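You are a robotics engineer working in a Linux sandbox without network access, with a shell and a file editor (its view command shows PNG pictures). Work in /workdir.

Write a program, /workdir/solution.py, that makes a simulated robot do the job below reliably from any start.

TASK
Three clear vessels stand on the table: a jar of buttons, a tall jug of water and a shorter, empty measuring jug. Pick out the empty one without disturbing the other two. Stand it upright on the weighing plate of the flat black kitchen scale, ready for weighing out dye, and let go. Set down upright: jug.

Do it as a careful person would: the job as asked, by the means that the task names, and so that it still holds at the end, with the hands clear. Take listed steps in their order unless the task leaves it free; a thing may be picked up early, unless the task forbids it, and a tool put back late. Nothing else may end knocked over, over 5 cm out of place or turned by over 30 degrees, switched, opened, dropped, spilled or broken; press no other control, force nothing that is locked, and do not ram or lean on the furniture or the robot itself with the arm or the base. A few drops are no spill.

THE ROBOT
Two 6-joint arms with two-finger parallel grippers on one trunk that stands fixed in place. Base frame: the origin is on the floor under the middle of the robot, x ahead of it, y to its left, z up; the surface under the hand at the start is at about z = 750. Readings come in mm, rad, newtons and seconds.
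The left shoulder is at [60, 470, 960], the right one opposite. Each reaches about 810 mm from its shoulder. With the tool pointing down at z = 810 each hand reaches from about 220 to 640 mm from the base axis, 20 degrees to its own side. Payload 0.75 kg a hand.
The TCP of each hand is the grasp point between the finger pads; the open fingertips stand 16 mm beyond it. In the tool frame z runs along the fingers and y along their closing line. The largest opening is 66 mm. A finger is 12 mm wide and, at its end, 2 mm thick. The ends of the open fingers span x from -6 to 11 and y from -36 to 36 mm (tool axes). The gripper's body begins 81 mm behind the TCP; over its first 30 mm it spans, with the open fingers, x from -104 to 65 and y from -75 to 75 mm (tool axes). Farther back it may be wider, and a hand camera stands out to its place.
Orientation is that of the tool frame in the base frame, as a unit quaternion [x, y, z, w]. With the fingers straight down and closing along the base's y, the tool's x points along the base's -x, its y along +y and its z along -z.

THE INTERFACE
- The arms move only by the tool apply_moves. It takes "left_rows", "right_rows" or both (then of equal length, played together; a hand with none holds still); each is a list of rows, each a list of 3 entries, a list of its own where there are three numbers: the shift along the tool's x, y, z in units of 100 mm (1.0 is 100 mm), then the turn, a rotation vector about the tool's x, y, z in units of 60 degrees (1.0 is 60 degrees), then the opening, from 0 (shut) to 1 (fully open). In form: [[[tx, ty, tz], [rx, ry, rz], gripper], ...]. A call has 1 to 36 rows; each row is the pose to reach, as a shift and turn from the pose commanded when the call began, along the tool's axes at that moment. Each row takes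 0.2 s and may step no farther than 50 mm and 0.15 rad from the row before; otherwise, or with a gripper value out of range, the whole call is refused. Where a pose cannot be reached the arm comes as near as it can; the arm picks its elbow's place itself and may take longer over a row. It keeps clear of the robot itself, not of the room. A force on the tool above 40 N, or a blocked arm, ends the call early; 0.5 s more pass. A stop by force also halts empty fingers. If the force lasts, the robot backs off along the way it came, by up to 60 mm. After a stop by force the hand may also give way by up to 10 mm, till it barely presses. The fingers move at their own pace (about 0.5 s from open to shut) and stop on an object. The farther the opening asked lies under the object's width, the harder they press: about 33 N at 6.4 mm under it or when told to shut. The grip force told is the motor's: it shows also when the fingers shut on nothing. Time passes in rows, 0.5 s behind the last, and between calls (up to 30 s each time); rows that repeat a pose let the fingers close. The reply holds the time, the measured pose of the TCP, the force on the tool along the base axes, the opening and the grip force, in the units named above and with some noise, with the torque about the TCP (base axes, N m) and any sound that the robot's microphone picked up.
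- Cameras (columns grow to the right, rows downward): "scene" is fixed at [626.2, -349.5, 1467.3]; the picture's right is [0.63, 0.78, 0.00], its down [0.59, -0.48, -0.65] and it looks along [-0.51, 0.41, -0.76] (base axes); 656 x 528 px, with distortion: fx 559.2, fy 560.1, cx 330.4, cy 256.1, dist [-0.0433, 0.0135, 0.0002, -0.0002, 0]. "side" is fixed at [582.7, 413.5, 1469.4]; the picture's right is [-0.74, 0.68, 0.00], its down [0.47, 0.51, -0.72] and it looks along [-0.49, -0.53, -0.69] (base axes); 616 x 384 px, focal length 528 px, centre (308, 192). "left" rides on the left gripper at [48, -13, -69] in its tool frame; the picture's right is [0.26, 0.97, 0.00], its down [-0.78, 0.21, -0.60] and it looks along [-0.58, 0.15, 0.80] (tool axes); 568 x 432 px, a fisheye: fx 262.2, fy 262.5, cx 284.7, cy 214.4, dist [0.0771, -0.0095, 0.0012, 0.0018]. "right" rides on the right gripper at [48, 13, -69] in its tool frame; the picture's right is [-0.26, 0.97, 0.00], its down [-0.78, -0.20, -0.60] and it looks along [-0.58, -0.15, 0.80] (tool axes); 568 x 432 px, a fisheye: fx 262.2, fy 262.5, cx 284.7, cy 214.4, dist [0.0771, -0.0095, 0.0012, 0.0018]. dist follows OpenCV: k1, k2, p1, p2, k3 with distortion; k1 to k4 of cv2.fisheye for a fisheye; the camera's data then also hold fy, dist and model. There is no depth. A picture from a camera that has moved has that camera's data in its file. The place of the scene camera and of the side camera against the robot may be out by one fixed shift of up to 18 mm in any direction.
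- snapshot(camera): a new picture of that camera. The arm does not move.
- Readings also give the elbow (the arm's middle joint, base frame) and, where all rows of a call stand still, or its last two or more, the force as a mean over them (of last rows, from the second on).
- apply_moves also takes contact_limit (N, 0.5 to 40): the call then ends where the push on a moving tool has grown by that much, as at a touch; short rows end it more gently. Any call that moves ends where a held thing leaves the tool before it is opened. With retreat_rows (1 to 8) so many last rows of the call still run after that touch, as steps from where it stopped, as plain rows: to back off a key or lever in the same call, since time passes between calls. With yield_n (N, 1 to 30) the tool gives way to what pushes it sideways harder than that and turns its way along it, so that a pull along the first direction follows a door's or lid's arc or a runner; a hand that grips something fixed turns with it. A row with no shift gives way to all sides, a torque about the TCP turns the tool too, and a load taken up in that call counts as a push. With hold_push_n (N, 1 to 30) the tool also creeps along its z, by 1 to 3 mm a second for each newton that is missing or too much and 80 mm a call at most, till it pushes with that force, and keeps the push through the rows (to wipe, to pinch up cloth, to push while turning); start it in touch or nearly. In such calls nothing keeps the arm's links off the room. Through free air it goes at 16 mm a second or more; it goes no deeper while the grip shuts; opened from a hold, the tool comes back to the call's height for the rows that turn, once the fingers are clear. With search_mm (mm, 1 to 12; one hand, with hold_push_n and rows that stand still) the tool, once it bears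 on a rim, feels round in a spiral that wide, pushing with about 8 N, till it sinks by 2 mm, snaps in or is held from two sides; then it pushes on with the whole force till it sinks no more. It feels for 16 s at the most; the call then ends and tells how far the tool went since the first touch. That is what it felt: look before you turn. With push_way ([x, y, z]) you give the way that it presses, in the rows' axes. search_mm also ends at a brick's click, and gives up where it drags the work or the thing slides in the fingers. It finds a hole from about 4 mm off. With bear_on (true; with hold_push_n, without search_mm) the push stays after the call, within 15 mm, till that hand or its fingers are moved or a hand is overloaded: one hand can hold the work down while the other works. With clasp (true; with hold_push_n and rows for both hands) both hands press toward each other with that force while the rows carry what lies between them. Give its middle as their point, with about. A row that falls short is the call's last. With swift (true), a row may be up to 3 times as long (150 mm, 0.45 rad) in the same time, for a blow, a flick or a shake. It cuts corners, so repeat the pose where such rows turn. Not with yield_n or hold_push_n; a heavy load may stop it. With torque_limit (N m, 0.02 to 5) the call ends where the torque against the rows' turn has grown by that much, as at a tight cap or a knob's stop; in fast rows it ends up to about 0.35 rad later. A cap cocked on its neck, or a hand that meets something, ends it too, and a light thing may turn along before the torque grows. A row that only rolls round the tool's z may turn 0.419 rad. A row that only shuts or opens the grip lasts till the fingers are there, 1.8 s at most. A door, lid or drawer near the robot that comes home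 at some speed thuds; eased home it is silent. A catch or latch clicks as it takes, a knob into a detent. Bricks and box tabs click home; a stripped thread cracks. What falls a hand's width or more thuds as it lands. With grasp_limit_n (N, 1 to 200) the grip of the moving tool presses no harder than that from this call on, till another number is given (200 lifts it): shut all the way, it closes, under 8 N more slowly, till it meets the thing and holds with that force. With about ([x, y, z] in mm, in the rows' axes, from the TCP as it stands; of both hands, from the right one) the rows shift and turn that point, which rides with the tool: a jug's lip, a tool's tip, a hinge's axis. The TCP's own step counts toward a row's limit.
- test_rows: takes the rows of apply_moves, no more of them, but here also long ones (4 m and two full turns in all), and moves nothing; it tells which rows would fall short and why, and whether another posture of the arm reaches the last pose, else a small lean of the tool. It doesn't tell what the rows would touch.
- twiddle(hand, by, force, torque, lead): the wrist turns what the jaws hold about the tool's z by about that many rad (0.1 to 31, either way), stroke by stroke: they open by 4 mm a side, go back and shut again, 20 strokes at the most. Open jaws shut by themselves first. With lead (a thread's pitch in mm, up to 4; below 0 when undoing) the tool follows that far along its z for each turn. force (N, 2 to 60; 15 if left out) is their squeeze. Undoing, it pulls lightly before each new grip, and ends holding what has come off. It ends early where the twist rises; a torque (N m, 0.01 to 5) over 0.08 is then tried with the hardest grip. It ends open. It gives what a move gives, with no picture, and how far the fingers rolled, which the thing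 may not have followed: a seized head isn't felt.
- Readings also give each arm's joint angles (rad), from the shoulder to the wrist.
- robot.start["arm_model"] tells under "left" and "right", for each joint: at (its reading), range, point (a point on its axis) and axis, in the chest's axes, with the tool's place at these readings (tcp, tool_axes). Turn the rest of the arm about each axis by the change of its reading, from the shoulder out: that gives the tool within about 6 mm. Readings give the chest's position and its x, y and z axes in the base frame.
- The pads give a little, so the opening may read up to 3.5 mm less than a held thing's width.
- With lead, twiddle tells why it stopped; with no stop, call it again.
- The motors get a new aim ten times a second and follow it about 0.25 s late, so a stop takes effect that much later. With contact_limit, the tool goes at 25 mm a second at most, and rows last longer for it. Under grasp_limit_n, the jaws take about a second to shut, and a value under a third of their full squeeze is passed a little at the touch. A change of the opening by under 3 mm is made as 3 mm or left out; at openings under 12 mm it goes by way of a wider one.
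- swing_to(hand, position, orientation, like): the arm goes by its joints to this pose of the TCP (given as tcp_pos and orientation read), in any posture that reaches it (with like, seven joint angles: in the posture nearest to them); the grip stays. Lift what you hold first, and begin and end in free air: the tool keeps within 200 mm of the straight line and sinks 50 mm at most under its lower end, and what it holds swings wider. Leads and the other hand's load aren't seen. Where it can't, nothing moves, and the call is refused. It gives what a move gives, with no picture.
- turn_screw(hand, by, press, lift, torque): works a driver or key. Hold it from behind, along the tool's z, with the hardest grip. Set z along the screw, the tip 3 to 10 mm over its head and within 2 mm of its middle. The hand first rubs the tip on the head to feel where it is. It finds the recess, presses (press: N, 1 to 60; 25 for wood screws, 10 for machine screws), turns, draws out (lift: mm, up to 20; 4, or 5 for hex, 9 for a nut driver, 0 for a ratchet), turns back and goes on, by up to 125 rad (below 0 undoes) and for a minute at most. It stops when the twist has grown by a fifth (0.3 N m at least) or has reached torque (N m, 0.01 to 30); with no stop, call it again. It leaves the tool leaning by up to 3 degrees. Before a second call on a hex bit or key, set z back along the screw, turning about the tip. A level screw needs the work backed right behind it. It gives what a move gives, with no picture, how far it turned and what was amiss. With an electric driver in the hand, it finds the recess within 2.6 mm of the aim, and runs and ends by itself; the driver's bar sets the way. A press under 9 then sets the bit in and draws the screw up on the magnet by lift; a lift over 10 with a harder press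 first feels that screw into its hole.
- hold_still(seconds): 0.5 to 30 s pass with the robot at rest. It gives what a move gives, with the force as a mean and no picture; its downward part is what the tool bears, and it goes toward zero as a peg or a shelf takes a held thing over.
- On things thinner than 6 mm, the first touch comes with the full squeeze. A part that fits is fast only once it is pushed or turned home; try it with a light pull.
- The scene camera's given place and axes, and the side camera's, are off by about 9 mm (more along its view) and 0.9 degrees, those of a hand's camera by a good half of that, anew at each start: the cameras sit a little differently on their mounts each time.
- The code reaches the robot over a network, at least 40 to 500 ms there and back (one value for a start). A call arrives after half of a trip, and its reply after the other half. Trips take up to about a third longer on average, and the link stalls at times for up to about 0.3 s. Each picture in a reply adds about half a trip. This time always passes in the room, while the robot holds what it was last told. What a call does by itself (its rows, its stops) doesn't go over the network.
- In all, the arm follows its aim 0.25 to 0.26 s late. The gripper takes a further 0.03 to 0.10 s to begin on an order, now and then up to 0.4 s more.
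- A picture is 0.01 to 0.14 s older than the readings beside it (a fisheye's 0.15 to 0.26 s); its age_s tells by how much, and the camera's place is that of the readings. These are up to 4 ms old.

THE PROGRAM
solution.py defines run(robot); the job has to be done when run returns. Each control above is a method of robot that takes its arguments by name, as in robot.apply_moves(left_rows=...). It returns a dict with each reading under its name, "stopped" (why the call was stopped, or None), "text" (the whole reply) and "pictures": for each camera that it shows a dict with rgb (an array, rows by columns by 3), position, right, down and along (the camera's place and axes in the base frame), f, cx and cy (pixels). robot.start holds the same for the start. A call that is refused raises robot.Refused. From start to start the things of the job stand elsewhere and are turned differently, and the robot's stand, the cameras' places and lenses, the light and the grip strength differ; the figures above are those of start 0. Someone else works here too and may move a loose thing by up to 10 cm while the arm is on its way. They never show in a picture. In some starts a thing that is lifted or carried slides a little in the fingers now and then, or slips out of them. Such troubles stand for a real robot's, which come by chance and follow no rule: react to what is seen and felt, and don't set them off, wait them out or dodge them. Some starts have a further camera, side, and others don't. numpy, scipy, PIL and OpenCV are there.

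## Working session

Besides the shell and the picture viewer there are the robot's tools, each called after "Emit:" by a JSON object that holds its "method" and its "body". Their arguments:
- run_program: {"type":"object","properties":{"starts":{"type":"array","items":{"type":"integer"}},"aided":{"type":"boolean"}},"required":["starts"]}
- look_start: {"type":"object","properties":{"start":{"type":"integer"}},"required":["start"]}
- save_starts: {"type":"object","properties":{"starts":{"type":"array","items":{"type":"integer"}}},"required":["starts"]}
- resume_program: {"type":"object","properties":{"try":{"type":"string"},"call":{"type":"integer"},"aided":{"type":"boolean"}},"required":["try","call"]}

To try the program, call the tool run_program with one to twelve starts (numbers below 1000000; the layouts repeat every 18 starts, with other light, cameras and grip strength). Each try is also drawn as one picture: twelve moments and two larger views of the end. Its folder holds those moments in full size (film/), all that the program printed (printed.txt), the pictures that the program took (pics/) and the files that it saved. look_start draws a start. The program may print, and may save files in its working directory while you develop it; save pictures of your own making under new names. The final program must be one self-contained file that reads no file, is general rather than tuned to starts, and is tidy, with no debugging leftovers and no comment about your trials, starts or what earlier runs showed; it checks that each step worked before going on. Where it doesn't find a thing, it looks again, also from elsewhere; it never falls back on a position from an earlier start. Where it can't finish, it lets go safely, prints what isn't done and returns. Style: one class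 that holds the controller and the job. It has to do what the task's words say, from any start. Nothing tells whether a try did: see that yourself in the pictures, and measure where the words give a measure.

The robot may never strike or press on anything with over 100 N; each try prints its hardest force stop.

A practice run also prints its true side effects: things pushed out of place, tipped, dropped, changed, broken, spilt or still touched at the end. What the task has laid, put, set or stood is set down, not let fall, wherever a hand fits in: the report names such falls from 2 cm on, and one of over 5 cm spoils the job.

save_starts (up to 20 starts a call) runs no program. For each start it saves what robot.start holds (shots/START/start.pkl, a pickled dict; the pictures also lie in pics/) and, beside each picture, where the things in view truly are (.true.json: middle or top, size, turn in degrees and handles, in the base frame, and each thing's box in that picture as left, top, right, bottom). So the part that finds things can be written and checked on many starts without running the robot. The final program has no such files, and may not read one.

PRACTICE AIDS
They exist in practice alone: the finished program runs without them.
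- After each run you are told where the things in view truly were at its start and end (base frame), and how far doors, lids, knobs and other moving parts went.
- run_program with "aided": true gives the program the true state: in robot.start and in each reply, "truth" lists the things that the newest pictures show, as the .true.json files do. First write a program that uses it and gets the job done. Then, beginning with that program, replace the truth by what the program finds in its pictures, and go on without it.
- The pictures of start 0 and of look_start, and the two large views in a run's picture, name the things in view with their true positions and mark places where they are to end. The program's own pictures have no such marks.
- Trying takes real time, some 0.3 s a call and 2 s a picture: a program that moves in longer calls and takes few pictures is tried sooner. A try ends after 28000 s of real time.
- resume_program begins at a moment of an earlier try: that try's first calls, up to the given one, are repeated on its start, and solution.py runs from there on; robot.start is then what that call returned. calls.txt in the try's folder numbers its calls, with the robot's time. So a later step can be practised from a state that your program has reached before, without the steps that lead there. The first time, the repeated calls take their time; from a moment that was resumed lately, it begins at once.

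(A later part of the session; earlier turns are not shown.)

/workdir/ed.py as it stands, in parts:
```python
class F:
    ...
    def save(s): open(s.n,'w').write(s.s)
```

View /workdir/cmp017.png

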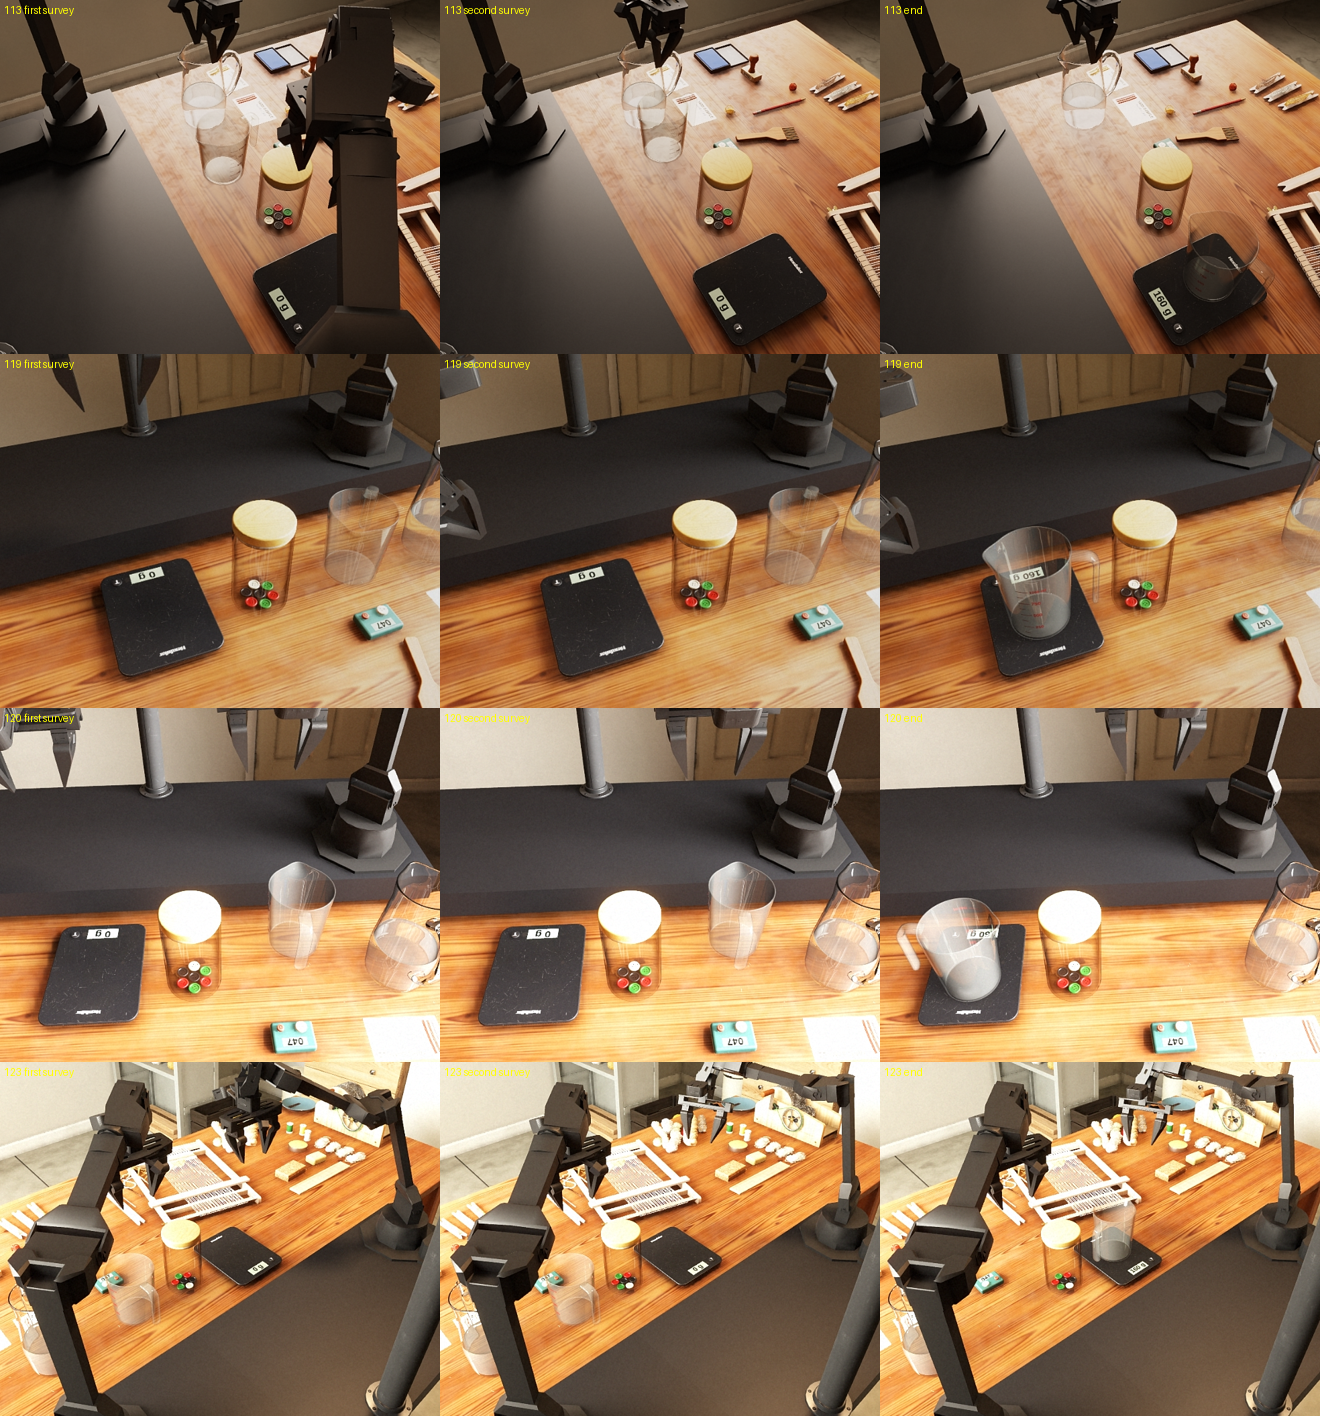

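Emit:
{"method": "run_program", "body": {"starts": [124,125,126,127,128,129,130,131,132,133,134,135], "aided": false}}

```text
start 124: the program ran to its end; ended at 112 s after 63 calls; force stops 0; side effects: none; picture: runs/018_start124/film.png
truly, at the start (base frame, mm): dye jug middle [251.0, 241.0, 822.0], turned -91.0 degrees; kitchen scale pan top [388.0, -140.0, 768.0], turned -90.0 degrees; lid middle [390.0, 40.0, 917.0], turned -90.0 degrees; water jug middle [414.0, 420.0, 855.0], turned 0.0 degrees; row counter count key middle [509.0, 214.0, 771.0], slid to -0.0 (shut 0.0, open 2.0); button jar middle [390.0, 40.0, 832.0], turned -90.0 degrees; row counter reset key middle [509.0, 180.0, 771.0], slid to -0.0 (shut 0.0, open 2.0); kitchen scale middle [370.0, -140.0, 759.0], turned -90.0 degrees; row counter middle [520.0, 200.0, 759.0], turned -90.0 degrees; kitchen scale tare button middle [284.0, -195.0, 769.0], slid to -0.0 (shut 0.0, open 2.0); button middle [378.0, 61.0, 757.0], turned 100.0 degrees; button middle [402.0, 61.0, 757.0], turned 50.0 degrees; button middle [378.0, 19.0, 757.0], turned -160.0 degrees; button middle [390.0, 40.0, 757.0], turned 0.0 degrees; button middle [366.0, 40.0, 757.0], turned 150.0 degrees; button middle [402.0, 19.0, 757.0], turned -110.0 degrees
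truly, at the end (base frame, mm): dye jug middle [385.0, -155.0, 840.0], turned -102.0 degrees; kitchen scale pan top [388.0, -140.0, 768.0], turned -90.0 degrees; lid middle [390.0, 40.0, 917.0], turned -90.0 degrees; warp beam middle [583.0, -238.0, 764.0], turned to -0.0 degrees (shut 0.0, open -14.0); kitchen scale middle [370.0, -140.0, 759.0], turned -90.0 degrees; kitchen scale tare button middle [284.0, -195.0, 769.0], slid to -0.0 (shut 0.0, open 2.0); grooved heddle bar middle [683.0, -262.0, 781.0], turned 166.0 degrees; button jar middle [390.0, 40.0, 832.0], turned -90.0 degrees; warp thread middle [726.0, -306.0, 773.0]; water jug middle [414.0, 420.0, 855.0], turned 0.0 degrees; warp thread middle [727.0, -300.0, 773.0]; warp thread middle [728.0, -296.0, 773.0]; warp thread middle [730.0, -290.0, 773.0]; warp thread middle [729.0, -312.0, 773.0]; warp thread middle [731.0, -285.0, 773.0]; warp thread middle [733.0, -280.0, 773.0]
truly, parts that move: row counter count key slides from 0 (shut) to 2 (open) mm: -0 at the start, -0 to -0 on the way, -0 at the end; row counter reset key slides from 0 (shut) to 2 (open) mm: -0 at the start, -0 to -0 on the way, -0 at the end; kitchen scale tare button slides from 0 (shut) to 2 (open) mm: -0 at the start, -0 to -0 on the way, -0 at the end; warp beam turns from 0 (shut) to -14 (open) degrees: -0 at the start, -0 to -0 on the way, -0 at the end; warp beam wing nut turns from 0 (shut) to 180 (open) degrees: 0 at the start, 0 to 0 on the way, 0 at the end
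Done: the empty jug stands on the weighing plate.

start 125: the program ran to its end; ended at 95 s after 56 calls; force stops 0; side effects: none; picture: runs/018_start125/film.png
truly, at the start (base frame, mm): dye jug middle [298.0, 234.0, 822.0], turned -23.0 degrees; kitchen scale pan top [338.0, -140.0, 768.0], turned -90.0 degrees; lid middle [340.0, 40.0, 917.0], turned -90.0 degrees; button jar middle [340.0, 40.0, 832.0], turned -90.0 degrees; kitchen scale middle [320.0, -140.0, 759.0], turned -90.0 degrees; button middle [352.0, 19.0, 757.0], turned -110.0 degrees; button middle [328.0, 19.0, 757.0], turned -160.0 degrees; button middle [340.0, 40.0, 757.0], turned 0.0 degrees; button middle [365.0, 40.0, 757.0], turned -60.0 degrees; button middle [316.0, 40.0, 757.0], turned 150.0 degrees; button middle [352.0, 61.0, 757.0], turned 50.0 degrees; button middle [328.0, 61.0, 757.0], turned 100.0 degrees; kitchen scale tare button middle [234.0, -195.0, 769.0], slid to -0.0 (shut 0.0, open 2.0); row counter reset key middle [459.0, 180.0, 771.0], slid to -0.0 (shut 0.0, open 2.0); row counter count key middle [459.0, 214.0, 771.0], slid to -0.0 (shut 0.0, open 2.0); water jug middle [364.0, 420.0, 855.0], turned 0.0 degrees
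truly, at the end (base frame, mm): dye jug middle [336.0, -156.0, 840.0], turned -94.0 degrees; kitchen scale pan top [338.0, -140.0, 768.0], turned -90.0 degrees; lid middle [340.0, 40.0, 917.0], turned -90.0 degrees; warp beam middle [533.0, -238.0, 764.0], turned to -0.0 degrees (shut 0.0, open -14.0); kitchen scale middle [320.0, -140.0, 759.0], turned -90.0 degrees; kitchen scale tare button middle [234.0, -195.0, 769.0], slid to -0.0 (shut 0.0, open 2.0); grooved heddle bar middle [633.0, -263.0, 781.0], turned 166.0 degrees; button jar middle [340.0, 40.0, 832.0], turned -90.0 degrees; water jug middle [364.0, 420.0, 855.0], turned 0.0 degrees; warp thread middle [676.0, -306.0, 773.0]; warp thread middle [677.0, -300.0, 773.0]; warp thread middle [678.0, -296.0, 773.0]; warp thread middle [679.0, -312.0, 773.0]; warp thread middle [680.0, -290.0, 773.0]; warp thread middle [681.0, -285.0, 773.0]; warp thread middle [683.0, -280.0, 773.0]
truly, parts that move: kitchen scale tare button slides from 0 (shut) to 2 (open) mm: -0 at the start, -0 to -0 on the way, -0 at the end; row counter reset key slides from 0 (shut) to 2 (open) mm: -0 at the start, -0 to -0 on the way, -0 at the end; row counter count key slides from 0 (shut) to 2 (open) mm: -0 at the start, -0 to -0 on the way, -0 at the end; warp beam wing nut turns from 0 (shut) to 180 (open) degrees: 0 at the start, 0 to 0 on the way, 0 at the end; warp beam turns from 0 (shut) to -14 (open) degrees: -0 at the start, -0 to -0 on the way, -0 at the end
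Done: the empty jug stands on the weighing plate.

start 126: the program ran to its end; ended at 243 s after 95 calls; force stops 0; side effects: dye jug is still touched; picture: runs/018_start126/film.png
truly, at the start (base frame, mm): dye jug middle [281.0, 172.0, 822.0], turned -177.0 degrees; kitchen scale pan top [338.0, -140.0, 768.0], turned -90.0 degrees; lid middle [340.0, 40.0, 917.0], turned -90.0 degrees; kitchen scale middle [320.0, -140.0, 759.0], turned -90.0 degrees; button jar middle [340.0, 40.0, 832.0], turned -90.0 degrees; kitchen scale tare button middle [234.0, -195.0, 769.0], slid to -0.0 (shut 0.0, open 2.0); button middle [328.0, 19.0, 757.0], turned -160.0 degrees; button middle [352.0, 19.0, 757.0], turned -110.0 degrees; button middle [328.0, 61.0, 757.0], turned 100.0 degrees; button middle [352.0, 61.0, 757.0], turned 50.0 degrees; button middle [316.0, 40.0, 757.0], turned 150.0 degrees; button middle [340.0, 40.0, 757.0], turned 0.0 degrees; button middle [364.0, 40.0, 757.0], turned -60.0 degrees; row counter reset key middle [459.0, 180.0, 771.0], slid to -0.0 (shut 0.0, open 2.0); row counter count key middle [459.0, 214.0, 771.0], slid to -0.0 (shut 0.0, open 2.0); row counter middle [470.0, 200.0, 759.0], turned -90.0 degrees
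truly, at the end (base frame, mm): dye jug middle [237.0, 206.0, 841.0], turned 172.0 degrees; kitchen scale pan top [338.0, -140.0, 768.0], turned -90.0 degrees; lid middle [340.0, 40.0, 917.0], turned -90.0 degrees; warp beam middle [533.0, -238.0, 764.0], turned to -0.0 degrees (shut 0.0, open -14.0); kitchen scale middle [320.0, -140.0, 759.0], turned -90.0 degrees; kitchen scale tare button middle [234.0, -195.0, 769.0], slid to -0.0 (shut 0.0, open 2.0); grooved heddle bar middle [633.0, -262.0, 781.0], turned 166.0 degrees; button jar middle [340.0, 40.0, 832.0], turned -90.0 degrees; water jug middle [364.0, 420.0, 855.0], turned 0.0 degrees; warp thread middle [676.0, -306.0, 773.0]; warp thread middle [677.0, -300.0, 773.0]; warp thread middle [678.0, -296.0, 773.0]; warp thread middle [679.0, -312.0, 773.0]; warp thread middle [680.0, -290.0, 773.0]; warp thread middle [681.0, -285.0, 773.0]; warp thread middle [683.0, -280.0, 773.0]
truly, parts that move: kitchen scale tare button slides from 0 (shut) to 2 (open) mm: -0 at the start, -0 to -0 on the way, -0 at the end; row counter reset key slides from 0 (shut) to 2 (open) mm: -0 at the start, -0 to -0 on the way, -0 at the end; row counter count key slides from 0 (shut) to 2 (open) mm: -0 at the start, -0 to -0 on the way, -0 at the end; warp beam turns from 0 (shut) to -14 (open) degrees: -0 at the start, -0 to -0 on the way, -0 at the end; warp beam wing nut turns from 0 (shut) to 180 (open) degrees: 0 at the start, 0 to 0 on the way, 0 at the end
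Setback: the jug slipped out of the fingers.
Setback: the jug can't be taken without touching another vessel.
Setback: the jug can't be taken without touching another vessel.
Setback: the jug can't be taken without touching another vessel.
Setback: the jug can't be taken without touching another vessel.
Setback: the jug can't be taken without touching another vessel.
Setback: the jug can't be taken without touching another vessel.
Setback: the jug can't be taken without touching another vessel.
Setback: the jug can't be taken without touching another vessel.
Not done: the empty jug is not seen standing on the weighing plate.

start 127: the program ran to its end; ended at 128 s after 58 calls; force stops 0; side effects: none; picture: runs/018_start127/film.png
truly, at the start (base frame, mm): dye jug middle [288.0, 178.0, 822.0], turned -83.0 degrees; kitchen scale pan top [338.0, -190.0, 768.0], turned -90.0 degrees; lid middle [340.0, -10.0, 917.0], turned -90.0 degrees; row counter count key middle [459.0, 164.0, 771.0], slid to -0.0 (shut 0.0, open 2.0); row counter reset key middle [459.0, 130.0, 771.0], slid to -0.0 (shut 0.0, open 2.0); row counter middle [470.0, 150.0, 759.0], turned -90.0 degrees; button jar middle [340.0, -10.0, 832.0], turned -90.0 degrees; water jug middle [364.0, 370.0, 855.0], turned 0.0 degrees; button middle [352.0, 11.0, 757.0], turned 50.0 degrees; button middle [328.0, 11.0, 757.0], turned 100.0 degrees; button middle [364.0, -10.0, 757.0], turned -60.0 degrees; button middle [340.0, -10.0, 757.0], turned 0.0 degrees; button middle [316.0, -10.0, 757.0], turned 150.0 degrees; button middle [352.0, -31.0, 757.0], turned -110.0 degrees; button middle [328.0, -31.0, 757.0], turned -160.0 degrees; knot of waste yarn middle [559.0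, 278.0, 757.0]
truly, at the end (base frame, mm): dye jug middle [341.0, -208.0, 840.0], turned -94.0 degrees; kitchen scale pan top [338.0, -190.0, 768.0], turned -90.0 degrees; warp beam middle [533.0, -288.0, 764.0], turned to -0.0 degrees (shut 0.0, open -14.0); lid middle [340.0, -10.0, 917.0], turned -90.0 degrees; kitchen scale middle [320.0, -190.0, 759.0], turned -90.0 degrees; kitchen scale tare button middle [234.0, -245.0, 769.0], slid to -0.0 (shut 0.0, open 2.0); water jug middle [364.0, 370.0, 855.0], turned 0.0 degrees; grooved heddle bar middle [633.0, -312.0, 781.0], turned 166.0 degrees; warp thread middle [676.0, -356.0, 773.0]; warp thread middle [677.0, -350.0, 773.0]; warp thread middle [678.0, -346.0, 773.0]; warp thread middle [679.0, -362.0, 773.0]; warp thread middle [680.0, -340.0, 773.0]; warp thread middle [681.0, -335.0, 773.0]; warp thread middle [682.0, -369.0, 773.0]; warp thread middle [683.0, -330.0, 773.0]
truly, parts that move: row counter count key slides from 0 (shut) to 2 (open) mm: -0 at the start, -0 to -0 on the way, -0 at the end; row counter reset key slides from 0 (shut) to 2 (open) mm: -0 at the start, -0 to -0 on the way, -0 at the end; kitchen scale tare button slides from 0 (shut) to 2 (open) mm: -0 at the start, -0 to -0 on the way, -0 at the end; warp beam turns from 0 (shut) to -14 (open) degrees: -0 at the start, -0 to -0 on the way, -0 at the end; warp beam wing nut turns from 0 (shut) to 180 (open) degrees: 0 at the start, 0 to 0 on the way, 0 at the end
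Done: the empty jug stands on the weighing plate.

start 128: the program ran to its end; ended at 88 s after 53 calls; force stops 0; side effects: none; picture: runs/018_start128/film.png
truly, at the start (base frame, mm): dye jug middle [283.0, 213.0, 822.0], turned 45.0 degrees; kitchen scale pan top [338.0, -140.0, 768.0], turned -90.0 degrees; lid middle [340.0, 40.0, 917.0], turned -90.0 degrees; kitchen scale middle [320.0, -140.0, 759.0], turned -90.0 degrees; button jar middle [340.0, 40.0, 832.0], turned -90.0 degrees; kitchen scale tare button middle [234.0, -195.0, 769.0], slid to -0.0 (shut 0.0, open 2.0); warp beam middle [533.0, -238.0, 764.0], turned to -0.0 degrees (shut 0.0, open -14.0); button middle [352.0, 19.0, 757.0], turned -110.0 degrees; button middle [328.0, 19.0, 757.0], turned -160.0 degrees; warp beam wing nut middle [576.0, -69.0, 764.0], turned to 0.0 degrees (shut 0.0, open 180.0); button middle [365.0, 40.0, 757.0], turned -60.0 degrees; button middle [340.0, 40.0, 757.0], turned 0.0 degrees; button middle [316.0, 40.0, 757.0], turned 150.0 degrees; button middle [352.0, 61.0, 757.0], turned 50.0 degrees; button middle [328.0, 61.0, 757.0], turned 100.0 degrees; row counter reset key middle [459.0, 180.0, 771.0], slid to -0.0 (shut 0.0, open 2.0)
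truly, at the end (base frame, mm): dye jug middle [346.0, -125.0, 840.0], turned 53.0 degrees; kitchen scale pan top [338.0, -140.0, 768.0], turned -90.0 degrees; lid middle [340.0, 40.0, 917.0], turned -90.0 degrees; warp beam middle [533.0, -238.0, 764.0], turned to -0.0 degrees (shut 0.0, open -14.0); kitchen scale middle [320.0, -140.0, 759.0], turned -90.0 degrees; kitchen scale tare button middle [234.0, -195.0, 769.0], slid to -0.0 (shut 0.0, open 2.0); grooved heddle bar middle [633.0, -263.0, 781.0], turned 166.0 degrees; button jar middle [340.0, 40.0, 832.0], turned -90.0 degrees; water jug middle [364.0, 420.0, 855.0], turned 0.0 degrees; warp thread middle [676.0, -306.0, 773.0]; warp thread middle [677.0, -300.0, 773.0]; warp thread middle [678.0, -296.0, 773.0]; warp thread middle [679.0, -312.0, 773.0]; warp thread middle [680.0, -290.0, 773.0]; warp thread middle [681.0, -285.0, 773.0]; warp thread middle [682.0, -319.0, 773.0]
truly, parts that move: kitchen scale tare button slides from 0 (shut) to 2 (open) mm: -0 at the start, -0 to -0 on the way, -0 at the end; warp beam turns from 0 (shut) to -14 (open) degrees: -0 at the start, -0 to -0 on the way, -0 at the end; warp beam wing nut turns from 0 (shut) to 180 (open) degrees: 0 at the start, 0 to 0 on the way, 0 at the end; row counter reset key slides from 0 (shut) to 2 (open) mm: -0 at the start, -0 to -0 on the way, -0 at the end; row counter count key slides from 0 (shut) to 2 (open) mm: -0 at the start, -0 to -0 on the way, -0 at the end
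Done: the empty jug stands on the weighing plate.

start 129: the program ran to its end; ended at 109 s after 60 calls; force stops 0; side effects: none; picture: runs/018_start129/film.png
truly, at the start (base frame, mm): dye jug middle [267.0, 163.0, 822.0], turned 21.0 degrees; kitchen scale pan top [338.0, -190.0, 768.0], turned -90.0 degrees; lid middle [340.0, -10.0, 917.0], turned -90.0 degrees; button jar middle [340.0, -10.0, 832.0], turned -90.0 degrees; kitchen scale middle [320.0, -190.0, 759.0], turned -90.0 degrees; button middle [328.0, -31.0, 757.0], turned -160.0 degrees; kitchen scale tare button middle [234.0, -245.0, 769.0], slid to -0.0 (shut 0.0, open 2.0); button middle [352.0, -31.0, 757.0], turned -110.0 degrees; button middle [316.0, -10.0, 757.0], turned 150.0 degrees; button middle [340.0, -10.0, 757.0], turned 0.0 degrees; button middle [364.0, -10.0, 757.0], turned -60.0 degrees; button middle [328.0, 11.0, 757.0], turned 100.0 degrees; button middle [352.0, 11.0, 757.0], turned 50.0 degrees; row counter reset key middle [459.0, 130.0, 771.0], slid to -0.0 (shut 0.0, open 2.0); row counter count key middle [459.0, 164.0, 771.0], slid to -0.0 (shut 0.0, open 2.0); water jug middle [364.0, 370.0, 855.0], turned 0.0 degrees
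truly, at the end (base frame, mm): dye jug middle [330.0, -203.0, 840.0], turned -89.0 degrees; kitchen scale pan top [338.0, -190.0, 768.0], turned -90.0 degrees; warp beam middle [533.0, -288.0, 764.0], turned to -0.0 degrees (shut 0.0, open -14.0); lid middle [340.0, -10.0, 917.0], turned -90.0 degrees; kitchen scale middle [320.0, -190.0, 759.0], turned -90.0 degrees; kitchen scale tare button middle [234.0, -245.0, 769.0], slid to -0.0 (shut 0.0, open 2.0); water jug middle [364.0, 370.0, 855.0], turned 0.0 degrees; grooved heddle bar middle [633.0, -312.0, 781.0], turned 166.0 degrees; warp thread middle [676.0, -356.0, 773.0]; warp thread middle [677.0, -350.0, 773.0]; warp thread middle [678.0, -346.0, 773.0]; warp thread middle [679.0, -362.0, 773.0]; warp thread middle [680.0, -340.0, 773.0]; warp thread middle [681.0, -335.0, 773.0]; warp thread middle [682.0, -369.0, 773.0]; warp thread middle [683.0, -330.0, 773.0]
truly, parts that move: kitchen scale tare button slides from 0 (shut) to 2 (open) mm: -0 at the start, -0 to -0 on the way, -0 at the end; row counter reset key slides from 0 (shut) to 2 (open) mm: -0 at the start, -0 to -0 on the way, -0 at the end; row counter count key slides from 0 (shut) to 2 (open) mm: -0 at the start, -0 to -0 on the way, -0 at the end; warp beam wing nut turns from 0 (shut) to 180 (open) degrees: 0 at the start, 0 to 0 on the way, 0 at the end; warp beam turns from 0 (shut) to -14 (open) degrees: -0 at the start, -0 to -0 on the way, -0 at the end
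Done: the empty jug stands on the weighing plate.

start 130: the program ran to its end; ended at 98 s after 61 calls; force stops 0; side effects: none; picture: runs/018_start130/film.png
truly, at the start (base frame, mm): dye jug middle [327.0, 241.0, 822.0], turned -139.0 degrees; kitchen scale pan top [338.0, -140.0, 768.0], turned -90.0 degrees; lid middle [340.0, 40.0, 917.0], turned -90.0 degrees; button jar middle [340.0, 40.0, 832.0], turned -90.0 degrees; kitchen scale middle [320.0, -140.0, 759.0], turned -90.0 degrees; row counter count key middle [459.0, 214.0, 771.0], slid to -0.0 (shut 0.0, open 2.0); water jug middle [364.0, 420.0, 855.0], turned 0.0 degrees; button middle [352.0, 19.0, 757.0], turned -110.0 degrees; button middle [328.0, 19.0, 757.0], turned -160.0 degrees; row counter reset key middle [459.0, 180.0, 771.0], slid to -0.0 (shut 0.0, open 2.0); button middle [340.0, 40.0, 757.0], turned 0.0 degrees; button middle [365.0, 40.0, 757.0], turned -60.0 degrees; button middle [316.0, 40.0, 757.0], turned 150.0 degrees; row counter middle [470.0, 200.0, 759.0], turned -90.0 degrees; button middle [352.0, 61.0, 757.0], turned 50.0 degrees; button middle [328.0, 61.0, 757.0], turned 100.0 degrees
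truly, at the end (base frame, mm): dye jug middle [344.0, -127.0, 840.0], turned 82.0 degrees; kitchen scale pan top [338.0, -140.0, 768.0], turned -90.0 degrees; lid middle [340.0, 40.0, 917.0], turned -90.0 degrees; warp beam middle [533.0, -238.0, 764.0], turned to -0.0 degrees (shut 0.0, open -14.0); kitchen scale middle [320.0, -140.0, 759.0], turned -90.0 degrees; kitchen scale tare button middle [234.0, -195.0, 769.0], slid to -0.0 (shut 0.0, open 2.0); grooved heddle bar middle [633.0, -263.0, 781.0], turned 166.0 degrees; water jug middle [364.0, 420.0, 855.0], turned 0.0 degrees; button jar middle [340.0, 40.0, 832.0], turned -90.0 degrees; warp thread middle [676.0, -306.0, 773.0]; warp thread middle [677.0, -300.0, 773.0]; warp thread middle [678.0, -296.0, 773.0]; warp thread middle [680.0, -290.0, 773.0]; warp thread middle [679.0, -312.0, 773.0]; warp thread middle [681.0, -285.0, 773.0]; warp thread middle [683.0, -280.0, 773.0]
truly, parts that move: row counter count key slides from 0 (shut) to 2 (open) mm: -0 at the start, -0 to -0 on the way, -0 at the end; row counter reset key slides from 0 (shut) to 2 (open) mm: -0 at the start, -0 to -0 on the way, -0 at the end; kitchen scale tare button slides from 0 (shut) to 2 (open) mm: -0 at the start, -0 to -0 on the way, -0 at the end; warp beam wing nut turns from 0 (shut) to 180 (open) degrees: 0 at the start, 0 to 0 on the way, 0 at the end; warp beam turns from 0 (shut) to -14 (open) degrees: -0 at the start, -0 to -0 on the way, -0 at the end
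Done: the empty jug stands on the weighing plate.

start 131: the program ran to its end; ended at 94 s after 59 calls; force stops 0; side effects: none; picture: runs/018_start131/film.png
truly, at the start (base frame, mm): dye jug middle [360.0, 277.0, 822.0], turned 10.0 degrees; kitchen scale pan top [388.0, -90.0, 768.0], turned -90.0 degrees; lid middle [390.0, 90.0, 917.0], turned -90.0 degrees; kitchen scale middle [370.0, -90.0, 759.0], turned -90.0 degrees; kitchen scale tare button middle [284.0, -145.0, 769.0], slid to -0.0 (shut 0.0, open 2.0); button jar middle [390.0, 90.0, 832.0], turned -90.0 degrees; button middle [378.0, 69.0, 757.0], turned -160.0 degrees; button middle [402.0, 69.0, 757.0], turned -110.0 degrees; button middle [366.0, 90.0, 757.0], turned 150.0 degrees; button middle [390.0, 90.0, 757.0], turned 0.0 degrees; button middle [415.0, 90.0, 757.0], turned -60.0 degrees; button middle [378.0, 111.0, 757.0], turned 100.0 degrees; button middle [402.0, 111.0, 757.0], turned 50.0 degrees; water jug middle [414.0, 470.0, 855.0], turned 0.0 degrees; row counter reset key middle [509.0, 230.0, 771.0], slid to -0.0 (shut 0.0, open 2.0); row counter count key middle [509.0, 264.0, 771.0], slid to -0.0 (shut 0.0, open 2.0)
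truly, at the end (base frame, mm): dye jug middle [389.0, -105.0, 840.0], turned -90.0 degrees; kitchen scale pan top [388.0, -90.0, 768.0], turned -90.0 degrees; lid middle [390.0, 90.0, 917.0], turned -90.0 degrees; warp beam middle [583.0, -188.0, 764.0], turned to -0.0 degrees (shut 0.0, open -14.0); kitchen scale middle [370.0, -90.0, 759.0], turned -90.0 degrees; kitchen scale tare button middle [284.0, -145.0, 769.0], slid to -0.0 (shut 0.0, open 2.0); grooved heddle bar middle [683.0, -213.0, 781.0], turned 166.0 degrees; button jar middle [390.0, 90.0, 832.0], turned -90.0 degrees; warp thread middle [726.0, -256.0, 773.0]; warp thread middle [727.0, -250.0, 773.0]; warp thread middle [728.0, -246.0, 773.0]; warp thread middle [730.0, -240.0, 773.0]; warp thread middle [729.0, -262.0, 773.0]; warp thread middle [731.0, -235.0, 773.0]; warp thread middle [733.0, -230.0, 773.0]; warp thread middle [732.0, -269.0, 773.0]
truly, parts that move: kitchen scale tare button slides from 0 (shut) to 2 (open) mm: -0 at the start, -0 to -0 on the way, -0 at the end; row counter reset key slides from 0 (shut) to 2 (open) mm: -0 at the start, -0 to -0 on the way, -0 at the end; row counter count key slides from 0 (shut) to 2 (open) mm: -0 at the start, -0 to -0 on the way, -0 at the end; warp beam turns from 0 (shut) to -14 (open) degrees: -0 at the start, -0 to -0 on the way, -0 at the end; warp beam wing nut turns from 0 (shut) to 180 (open) degrees: 0 at the start, 0 to 0 on the way, 0 at the end
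Done: the empty jug stands on the weighing plate.

start 132: the program ran to its end; ended at 96 s after 60 calls; force stops 0; side effects: none; picture: runs/018_start132/film.png
truly, at the start (base frame, mm): dye jug middle [335.0, 247.0, 822.0], turned 177.0 degrees; kitchen scale pan top [338.0, -140.0, 768.0], turned -90.0 degrees; lid middle [340.0, 40.0, 917.0], turned -90.0 degrees; button jar middle [340.0, 40.0, 832.0], turned -90.0 degrees; kitchen scale middle [320.0, -140.0, 759.0], turned -90.0 degrees; button middle [328.0, 19.0, 757.0], turned -160.0 degrees; button middle [352.0, 19.0, 757.0], turned -110.0 degrees; kitchen scale tare button middle [234.0, -195.0, 769.0], slid to -0.0 (shut 0.0, open 2.0); button middle [340.0, 40.0, 757.0], turned 0.0 degrees; button middle [316.0, 40.0, 757.0], turned 150.0 degrees; button middle [365.0, 40.0, 757.0], turned -60.0 degrees; button middle [328.0, 61.0, 757.0], turned 100.0 degrees; button middle [352.0, 61.0, 757.0], turned 50.0 degrees; warp beam wing nut middle [576.0, -69.0, 764.0], turned to 0.0 degrees (shut 0.0, open 180.0); warp beam middle [533.0, -238.0, 764.0], turned to -0.0 degrees (shut 0.0, open -14.0); water jug middle [364.0, 420.0, 855.0], turned 0.0 degrees
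truly, at the end (base frame, mm): dye jug middle [337.0, -124.0, 840.0], turned 97.0 degrees; kitchen scale pan top [338.0, -140.0, 768.0], turned -90.0 degrees; lid middle [340.0, 40.0, 917.0], turned -90.0 degrees; warp beam middle [533.0, -238.0, 764.0], turned to -0.0 degrees (shut 0.0, open -14.0); kitchen scale middle [320.0, -140.0, 759.0], turned -90.0 degrees; kitchen scale tare button middle [234.0, -195.0, 769.0], slid to -0.0 (shut 0.0, open 2.0); grooved heddle bar middle [633.0, -263.0, 781.0], turned 166.0 degrees; button jar middle [340.0, 40.0, 832.0], turned -90.0 degrees; water jug middle [364.0, 420.0, 855.0], turned 0.0 degrees; warp thread middle [676.0, -306.0, 773.0]; warp thread middle [677.0, -300.0, 773.0]; warp thread middle [678.0, -296.0, 773.0]; warp thread middle [679.0, -312.0, 773.0]; warp thread middle [680.0, -290.0, 773.0]; warp thread middle [681.0, -285.0, 773.0]; warp thread middle [683.0, -280.0, 773.0]
truly, parts that move: kitchen scale tare button slides from 0 (shut) to 2 (open) mm: -0 at the start, -0 to -0 on the way, -0 at the end; warp beam wing nut turns from 0 (shut) to 180 (open) degrees: 0 at the start, 0 to 0 on the way, 0 at the end; warp beam turns from 0 (shut) to -14 (open) degrees: -0 at the start, -0 to -0 on the way, -0 at the end; row counter reset key slides from 0 (shut) to 2 (open) mm: -0 at the start, -0 to -0 on the way, -0 at the end; row counter count key slides from 0 (shut) to 2 (open) mm: -0 at the start, -0 to -0 on the way, -0 at the end
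Done: the empty jug stands on the weighing plate.

start 133: the program ran to its end; ended at 119 s after 72 calls; force stops 0; side effects: none; picture: runs/018_start133/film.png
truly, at the start (base frame, mm): dye jug middle [275.0, 233.0, 822.0], turned -2.0 degrees; kitchen scale pan top [338.0, -90.0, 768.0], turned -90.0 degrees; lid middle [340.0, 90.0, 917.0], turned -90.0 degrees; button jar middle [340.0, 90.0, 832.0], turned -90.0 degrees; kitchen scale middle [320.0, -90.0, 759.0], turned -90.0 degrees; button middle [352.0, 69.0, 757.0], turned -110.0 degrees; button middle [328.0, 69.0, 757.0], turned -160.0 degrees; button middle [340.0, 90.0, 757.0], turned 0.0 degrees; button middle [365.0, 90.0, 757.0], turned -60.0 degrees; row counter count key middle [459.0, 264.0, 771.0], slid to -0.0 (shut 0.0, open 2.0); button middle [316.0, 90.0, 757.0], turned 150.0 degrees; row counter reset key middle [459.0, 230.0, 771.0], slid to -0.0 (shut 0.0, open 2.0); button middle [352.0, 111.0, 757.0], turned 50.0 degrees; button middle [328.0, 111.0, 757.0], turned 100.0 degrees; kitchen scale tare button middle [234.0, -145.0, 769.0], slid to -0.0 (shut 0.0, open 2.0); water jug middle [364.0, 470.0, 855.0], turned 0.0 degrees
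truly, at the end (base frame, mm): dye jug middle [336.0, -106.0, 840.0], turned -94.0 degrees; kitchen scale pan top [338.0, -90.0, 768.0], turned -90.0 degrees; lid middle [340.0, 90.0, 917.0], turned -90.0 degrees; warp beam middle [533.0, -188.0, 764.0], turned to -0.0 degrees (shut 0.0, open -14.0); kitchen scale middle [320.0, -90.0, 759.0], turned -90.0 degrees; kitchen scale tare button middle [234.0, -145.0, 769.0], slid to -0.0 (shut 0.0, open 2.0); button jar middle [340.0, 90.0, 832.0], turned -90.0 degrees; grooved heddle bar middle [633.0, -213.0, 781.0], turned 166.0 degrees; warp thread middle [676.0, -256.0, 773.0]; warp thread middle [677.0, -250.0, 773.0]; warp thread middle [678.0, -246.0, 773.0]; warp thread middle [680.0, -240.0, 773.0]; warp thread middle [679.0, -262.0, 773.0]; warp thread middle [681.0, -235.0, 773.0]; warp beam wing nut middle [576.0, -19.0, 764.0], turned to 0.0 degrees (shut 0.0, open 180.0); warp thread middle [683.0, -230.0, 773.0]
truly, parts that move: row counter count key slides from 0 (shut) to 2 (open) mm: -0 at the start, -0 to -0 on the way, -0 at the end; row counter reset key slides from 0 (shut) to 2 (open) mm: -0 at the start, -0 to -0 on the way, -0 at the end; kitchen scale tare button slides from 0 (shut) to 2 (open) mm: -0 at the start, -0 to -0 on the way, -0 at the end; warp beam wing nut turns from 0 (shut) to 180 (open) degrees: 0 at the start, 0 to 0 on the way, 0 at the end; warp beam turns from 0 (shut) to -14 (open) degrees: -0 at the start, -0 to -0 on the way, -0 at the end
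Setback: the jug is not seen where it stood.
Done: the empty jug stands on the weighing plate.

start 134: the program ran to its end; ended at 90 s after 56 calls; force stops 0; side effects: none; picture: runs/018_start134/film.png
truly, at the start (base frame, mm): dye jug middle [291.0, 232.0, 822.0], turned 89.0 degrees; kitchen scale pan top [388.0, -140.0, 768.0], turned -90.0 degrees; lid middle [390.0, 40.0, 917.0], turned -90.0 degrees; kitchen scale middle [370.0, -140.0, 759.0], turned -90.0 degrees; button jar middle [390.0, 40.0, 832.0], turned -90.0 degrees; kitchen scale tare button middle [284.0, -195.0, 769.0], slid to -0.0 (shut 0.0, open 2.0); button middle [378.0, 19.0, 757.0], turned -160.0 degrees; button middle [402.0, 19.0, 757.0], turned -110.0 degrees; button middle [366.0, 40.0, 757.0], turned 150.0 degrees; button middle [390.0, 40.0, 757.0], turned 0.0 degrees; water jug middle [414.0, 420.0, 855.0], turned 0.0 degrees; button middle [414.0, 40.0, 757.0], turned -60.0 degrees; button middle [378.0, 61.0, 757.0], turned 100.0 degrees; button middle [402.0, 61.0, 757.0], turned 50.0 degrees; row counter count key middle [509.0, 214.0, 771.0], slid to -0.0 (shut 0.0, open 2.0); row counter reset key middle [509.0, 180.0, 771.0], slid to -0.0 (shut 0.0, open 2.0)
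truly, at the end (base frame, mm): dye jug middle [392.0, -130.0, 840.0], turned 78.0 degrees; kitchen scale pan top [388.0, -140.0, 768.0], turned -90.0 degrees; lid middle [390.0, 40.0, 917.0], turned -90.0 degrees; warp beam middle [583.0, -238.0, 764.0], turned to -0.0 degrees (shut 0.0, open -14.0); kitchen scale middle [370.0, -140.0, 759.0], turned -90.0 degrees; kitchen scale tare button middle [284.0, -195.0, 769.0], slid to -0.0 (shut 0.0, open 2.0); grooved heddle bar middle [683.0, -262.0, 781.0], turned 166.0 degrees; warp thread middle [726.0, -306.0, 773.0]; warp thread middle [727.0, -300.0, 773.0]; button jar middle [390.0, 40.0, 832.0], turned -90.0 degrees; warp thread middle [728.0, -296.0, 773.0]; warp thread middle [729.0, -312.0, 773.0]; warp thread middle [730.0, -290.0, 773.0]; warp thread middle [731.0, -285.0, 773.0]; water jug middle [414.0, 420.0, 855.0], turned 0.0 degrees; warp thread middle [732.0, -319.0, 773.0]
truly, parts that move: kitchen scale tare button slides from 0 (shut) to 2 (open) mm: -0 at the start, -0 to -0 on the way, -0 at the end; row counter count key slides from 0 (shut) to 2 (open) mm: -0 at the start, -0 to -0 on the way, -0 at the end; row counter reset key slides from 0 (shut) to 2 (open) mm: -0 at the start, -0 to -0 on the way, -0 at the end; warp beam turns from 0 (shut) to -14 (open) degrees: -0 at the start, -0 to -0 on the way, -0 at the end; warp beam wing nut turns from 0 (shut) to 180 (open) degrees: 0 at the start, 0 to 0 on the way, 0 at the end
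Done: the empty jug stands on the weighing plate.

start 135: the program ran to its end; ended at 143 s after 81 calls; force stops 0; side effects: none; picture: runs/018_start135/film.png
truly, at the start (base frame, mm): dye jug middle [290.0, 204.0, 822.0], turned 72.0 degrees; kitchen scale pan top [338.0, -140.0, 768.0], turned -90.0 degrees; lid middle [340.0, 40.0, 917.0], turned -90.0 degrees; button jar middle [340.0, 40.0, 832.0], turned -90.0 degrees; kitchen scale middle [320.0, -140.0, 759.0], turned -90.0 degrees; kitchen scale tare button middle [234.0, -195.0, 769.0], slid to -0.0 (shut 0.0, open 2.0); row counter count key middle [459.0, 214.0, 771.0], slid to -0.0 (shut 0.0, open 2.0); water jug middle [364.0, 420.0, 855.0], turned 0.0 degrees; row counter reset key middle [459.0, 180.0, 771.0], slid to -0.0 (shut 0.0, open 2.0); button middle [328.0, 19.0, 757.0], turned -160.0 degrees; button middle [352.0, 19.0, 757.0], turned -110.0 degrees; row counter middle [470.0, 200.0, 759.0], turned -90.0 degrees; button middle [340.0, 40.0, 757.0], turned 0.0 degrees; button middle [316.0, 40.0, 757.0], turned 150.0 degrees; button middle [364.0, 40.0, 757.0], turned -60.0 degrees; button middle [328.0, 61.0, 757.0], turned 100.0 degrees
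truly, at the end (base frame, mm): dye jug middle [343.0, -125.0, 840.0], turned 71.0 degrees; kitchen scale pan top [338.0, -140.0, 768.0], turned -90.0 degrees; lid middle [340.0, 40.0, 917.0], turned -90.0 degrees; warp beam middle [533.0, -238.0, 764.0], turned to -0.0 degrees (shut 0.0, open -14.0); kitchen scale middle [320.0, -140.0, 759.0], turned -90.0 degrees; kitchen scale tare button middle [234.0, -195.0, 769.0], slid to -0.0 (shut 0.0, open 2.0); grooved heddle bar middle [633.0, -262.0, 781.0], turned 166.0 degrees; button jar middle [340.0, 40.0, 832.0], turned -90.0 degrees; water jug middle [364.0, 420.0, 855.0], turned 0.0 degrees; warp thread middle [676.0, -306.0, 773.0]; warp thread middle [677.0, -300.0, 773.0]; warp thread middle [678.0, -296.0, 773.0]; warp thread middle [679.0, -312.0, 773.0]; warp thread middle [680.0, -290.0, 773.0]; warp thread middle [681.0, -285.0, 773.0]; warp thread middle [682.0, -319.0, 773.0]
truly, parts that move: kitchen scale tare button slides from 0 (shut) to 2 (open) mm: -0 at the start, -0 to -0 on the way, -0 at the end; row counter count key slides from 0 (shut) to 2 (open) mm: -0 at the start, -0 to -0 on the way, -0 at the end; row counter reset key slides from 0 (shut) to 2 (open) mm: -0 at the start, -0 to -0 on the way, -0 at the end; warp beam turns from 0 (shut) to -14 (open) degrees: -0 at the start, -0 to -0 on the way, -0 at the end; warp beam wing nut turns from 0 (shut) to 180 (open) degrees: 0 at the start, 0 to 0 on the way, 0 at the end
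Setback: the jug slipped out of the fingers.
Done: the empty jug stands on the weighing plate.
```

View /workdir/runs/018_start126/film.png

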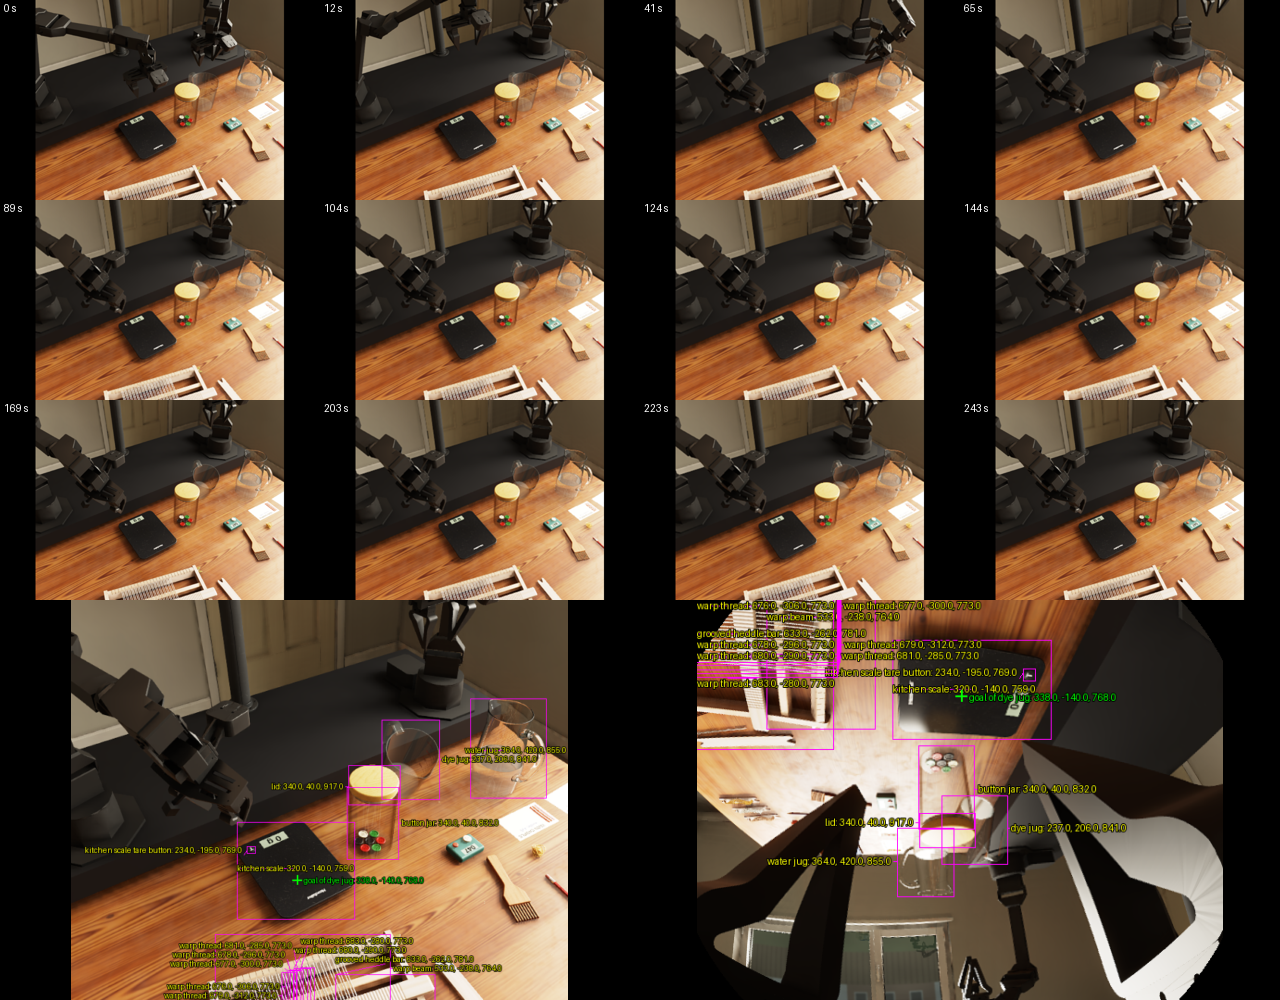

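```bash
cd /workdir && cat runs/018_start126/calls.txt | head -60; ls runs/018_start126/pics runs/018_start126/film | head -90
```

```text
1 1.6 s apply_moves
2 3.3 s apply_moves
3 6.6 s apply_moves
4 6.8 s snapshot
5 9.4 s apply_moves
6 9.5 s snapshot
7 11.9 s apply_moves
8 12.1 s snapshot
9 12.4 s snapshot
10 12.6 s snapshot
11 35.2 s apply_moves
12 41.1 s apply_moves
13 41.3 s snapshot
14 42.1 s snapshot
15 43.7 s apply_moves
16 43.9 s snapshot
17 44.6 s snapshot
18 49.5 s apply_moves
19 51.2 s apply_moves
20 54.0 s apply_moves
21 55.5 s apply_moves
22 57.2 s apply_moves
23 58.9 s apply_moves
24 64.8 s apply_moves
25 65.0 s snapshot
26 67.5 s apply_moves
27 67.8 s snapshot
28 68.0 s snapshot
29 68.3 s snapshot
30 68.6 s snapshot
31 83.4 s apply_moves
32 85.9 s apply_moves
33 86.1 s snapshot
34 88.7 s apply_moves
35 88.9 s snapshot
36 89.2 s snapshot
37 89.4 s snapshot
38 89.7 s snapshot
39 104.1 s apply_moves
40 106.6 s apply_moves
41 106.7 s snapshot
42 109.3 s apply_moves
43 109.5 s snapshot
44 109.7 s snapshot
45 110.0 s snapshot
46 110.3 s snapshot
47 124.1 s apply_moves
48 126.6 s apply_moves
49 126.8 s snapshot
50 129.4 s apply_moves
51 129.6 s snapshot
52 129.8 s snapshot
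53 130.1 s snapshot
54 130.3 s snapshot
55 143.8 s apply_moves
56 146.3 s apply_moves
57 146.5 s snapshot
58 149.0 s apply_moves
59 149.2 s snapshot
60 149.5 s snapshot
runs/018_start126/film:
00_0s.png
01_12s.png
02_41s.png
03_65s.png
04_89s.png
05_104s.png
06_124s.png
07_144s.png
08_169s.png
09_203s.png
10_223s.png
11_243s.png

runs/018_start126/pics:
000_left.json
000_left.png
000_right.json
000_right.png
000_scene.json
000_scene.png
000_side.json
000_side.png
005_left.json
005_left.png
007_left.json
007_left.png
010_right.json
010_right.png
011_scene.json
011_scene.png
012_side.json
012_side.png
017_left.json
017_left.png
018_left.json
018_left.png
020_left.json
020_left.png
021_left.json
021_left.png
032_left.json
032_left.png
034_left.json
034_left.png
035_right.json
035_right.png
036_scene.json
036_scene.png
037_side.json
037_side.png
041_left.json
041_left.png
044_left.json
044_left.png
045_right.json
045_right.png
046_scene.json
046_scene.png
047_side.json
047_side.png
051_left.json
051_left.png
053_left.json
053_left.png
054_right.json
054_right.png
056_scene.json
056_scene.png
057_side.json
057_side.png
061_left.json
061_left.png
063_left.json
063_left.png
064_right.json
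064_right.png
065_scene.json
065_scene.png
066_side.json
066_side.png
070_left.json
070_left.png
072_left.json
072_left.png
073_right.json
073_right.png
074_scene.json
074_scene.png
075_side.json
```

```bash
cd /workdir && python - <<'E'
from PIL import Image
p='runs/018_start126/pics/'
ims=[Image.open(p+n).convert('RGB') for n in ('032_left.png','034_left.png','036_scene.png','037_side.png','021_left.png','035_right.png')]
W=660;H=530
out=Image.new('RGB',(W*3,H*2))
for i,im in enumerate(ims): out.paste(im,((i%3)*W,(i//3)*H))
out.save('lean126.png')
E
ls runs/018_start135/pics | head -60; cat runs/018_start135/calls.txt | sed -n 15,45p
```

```text
000_left.json
000_left.png
000_right.json
000_right.png
000_scene.json
000_scene.png
000_side.json
000_side.png
005_left.json
005_left.png
007_left.json
007_left.png
009_right.json
009_right.png
010_scene.json
010_scene.png
011_side.json
011_side.png
015_left.json
015_left.png
016_left.json
016_left.png
019_left.json
019_left.png
020_left.json
020_left.png
033_left.json
033_left.png
035_left.json
035_left.png
036_right.json
036_right.png
037_scene.json
037_scene.png
038_side.json
038_side.png
042_left.json
042_left.png
043_left.json
043_left.png
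046_left.json
046_left.png
047_left.json
047_left.png
065_right.json
065_right.png
066_scene.json
066_scene.png
067_side.json
067_side.png
070_right.json
070_right.png
071_scene.json
071_scene.png
072_side.json
072_side.png
091_left.json
091_left.png
093_left.json
093_left.png
15 37.8 s apply_moves
16 37.9 s snapshot
17 38.6 s snapshot
18 43.2 s apply_moves
19 44.8 s apply_moves
20 46.8 s apply_moves
21 48.0 s apply_moves
22 50.3 s apply_moves
23 51.7 s apply_moves
24 53.3 s apply_moves
25 54.9 s apply_moves
26 58.9 s apply_moves
27 59.0 s snapshot
28 61.5 s apply_moves
29 61.5 s snapshot
30 61.7 s snapshot
31 61.9 s snapshot
32 62.0 s snapshot
33 77.3 s apply_moves
34 81.7 s apply_moves
35 82.0 s snapshot
36 82.7 s snapshot
37 84.2 s apply_moves
38 84.3 s snapshot
39 85.0 s snapshot
40 89.7 s apply_moves
41 90.9 s apply_moves
42 92.5 s apply_moves
43 94.5 s apply_moves
44 96.3 s apply_moves
45 98.3 s apply_moves
```

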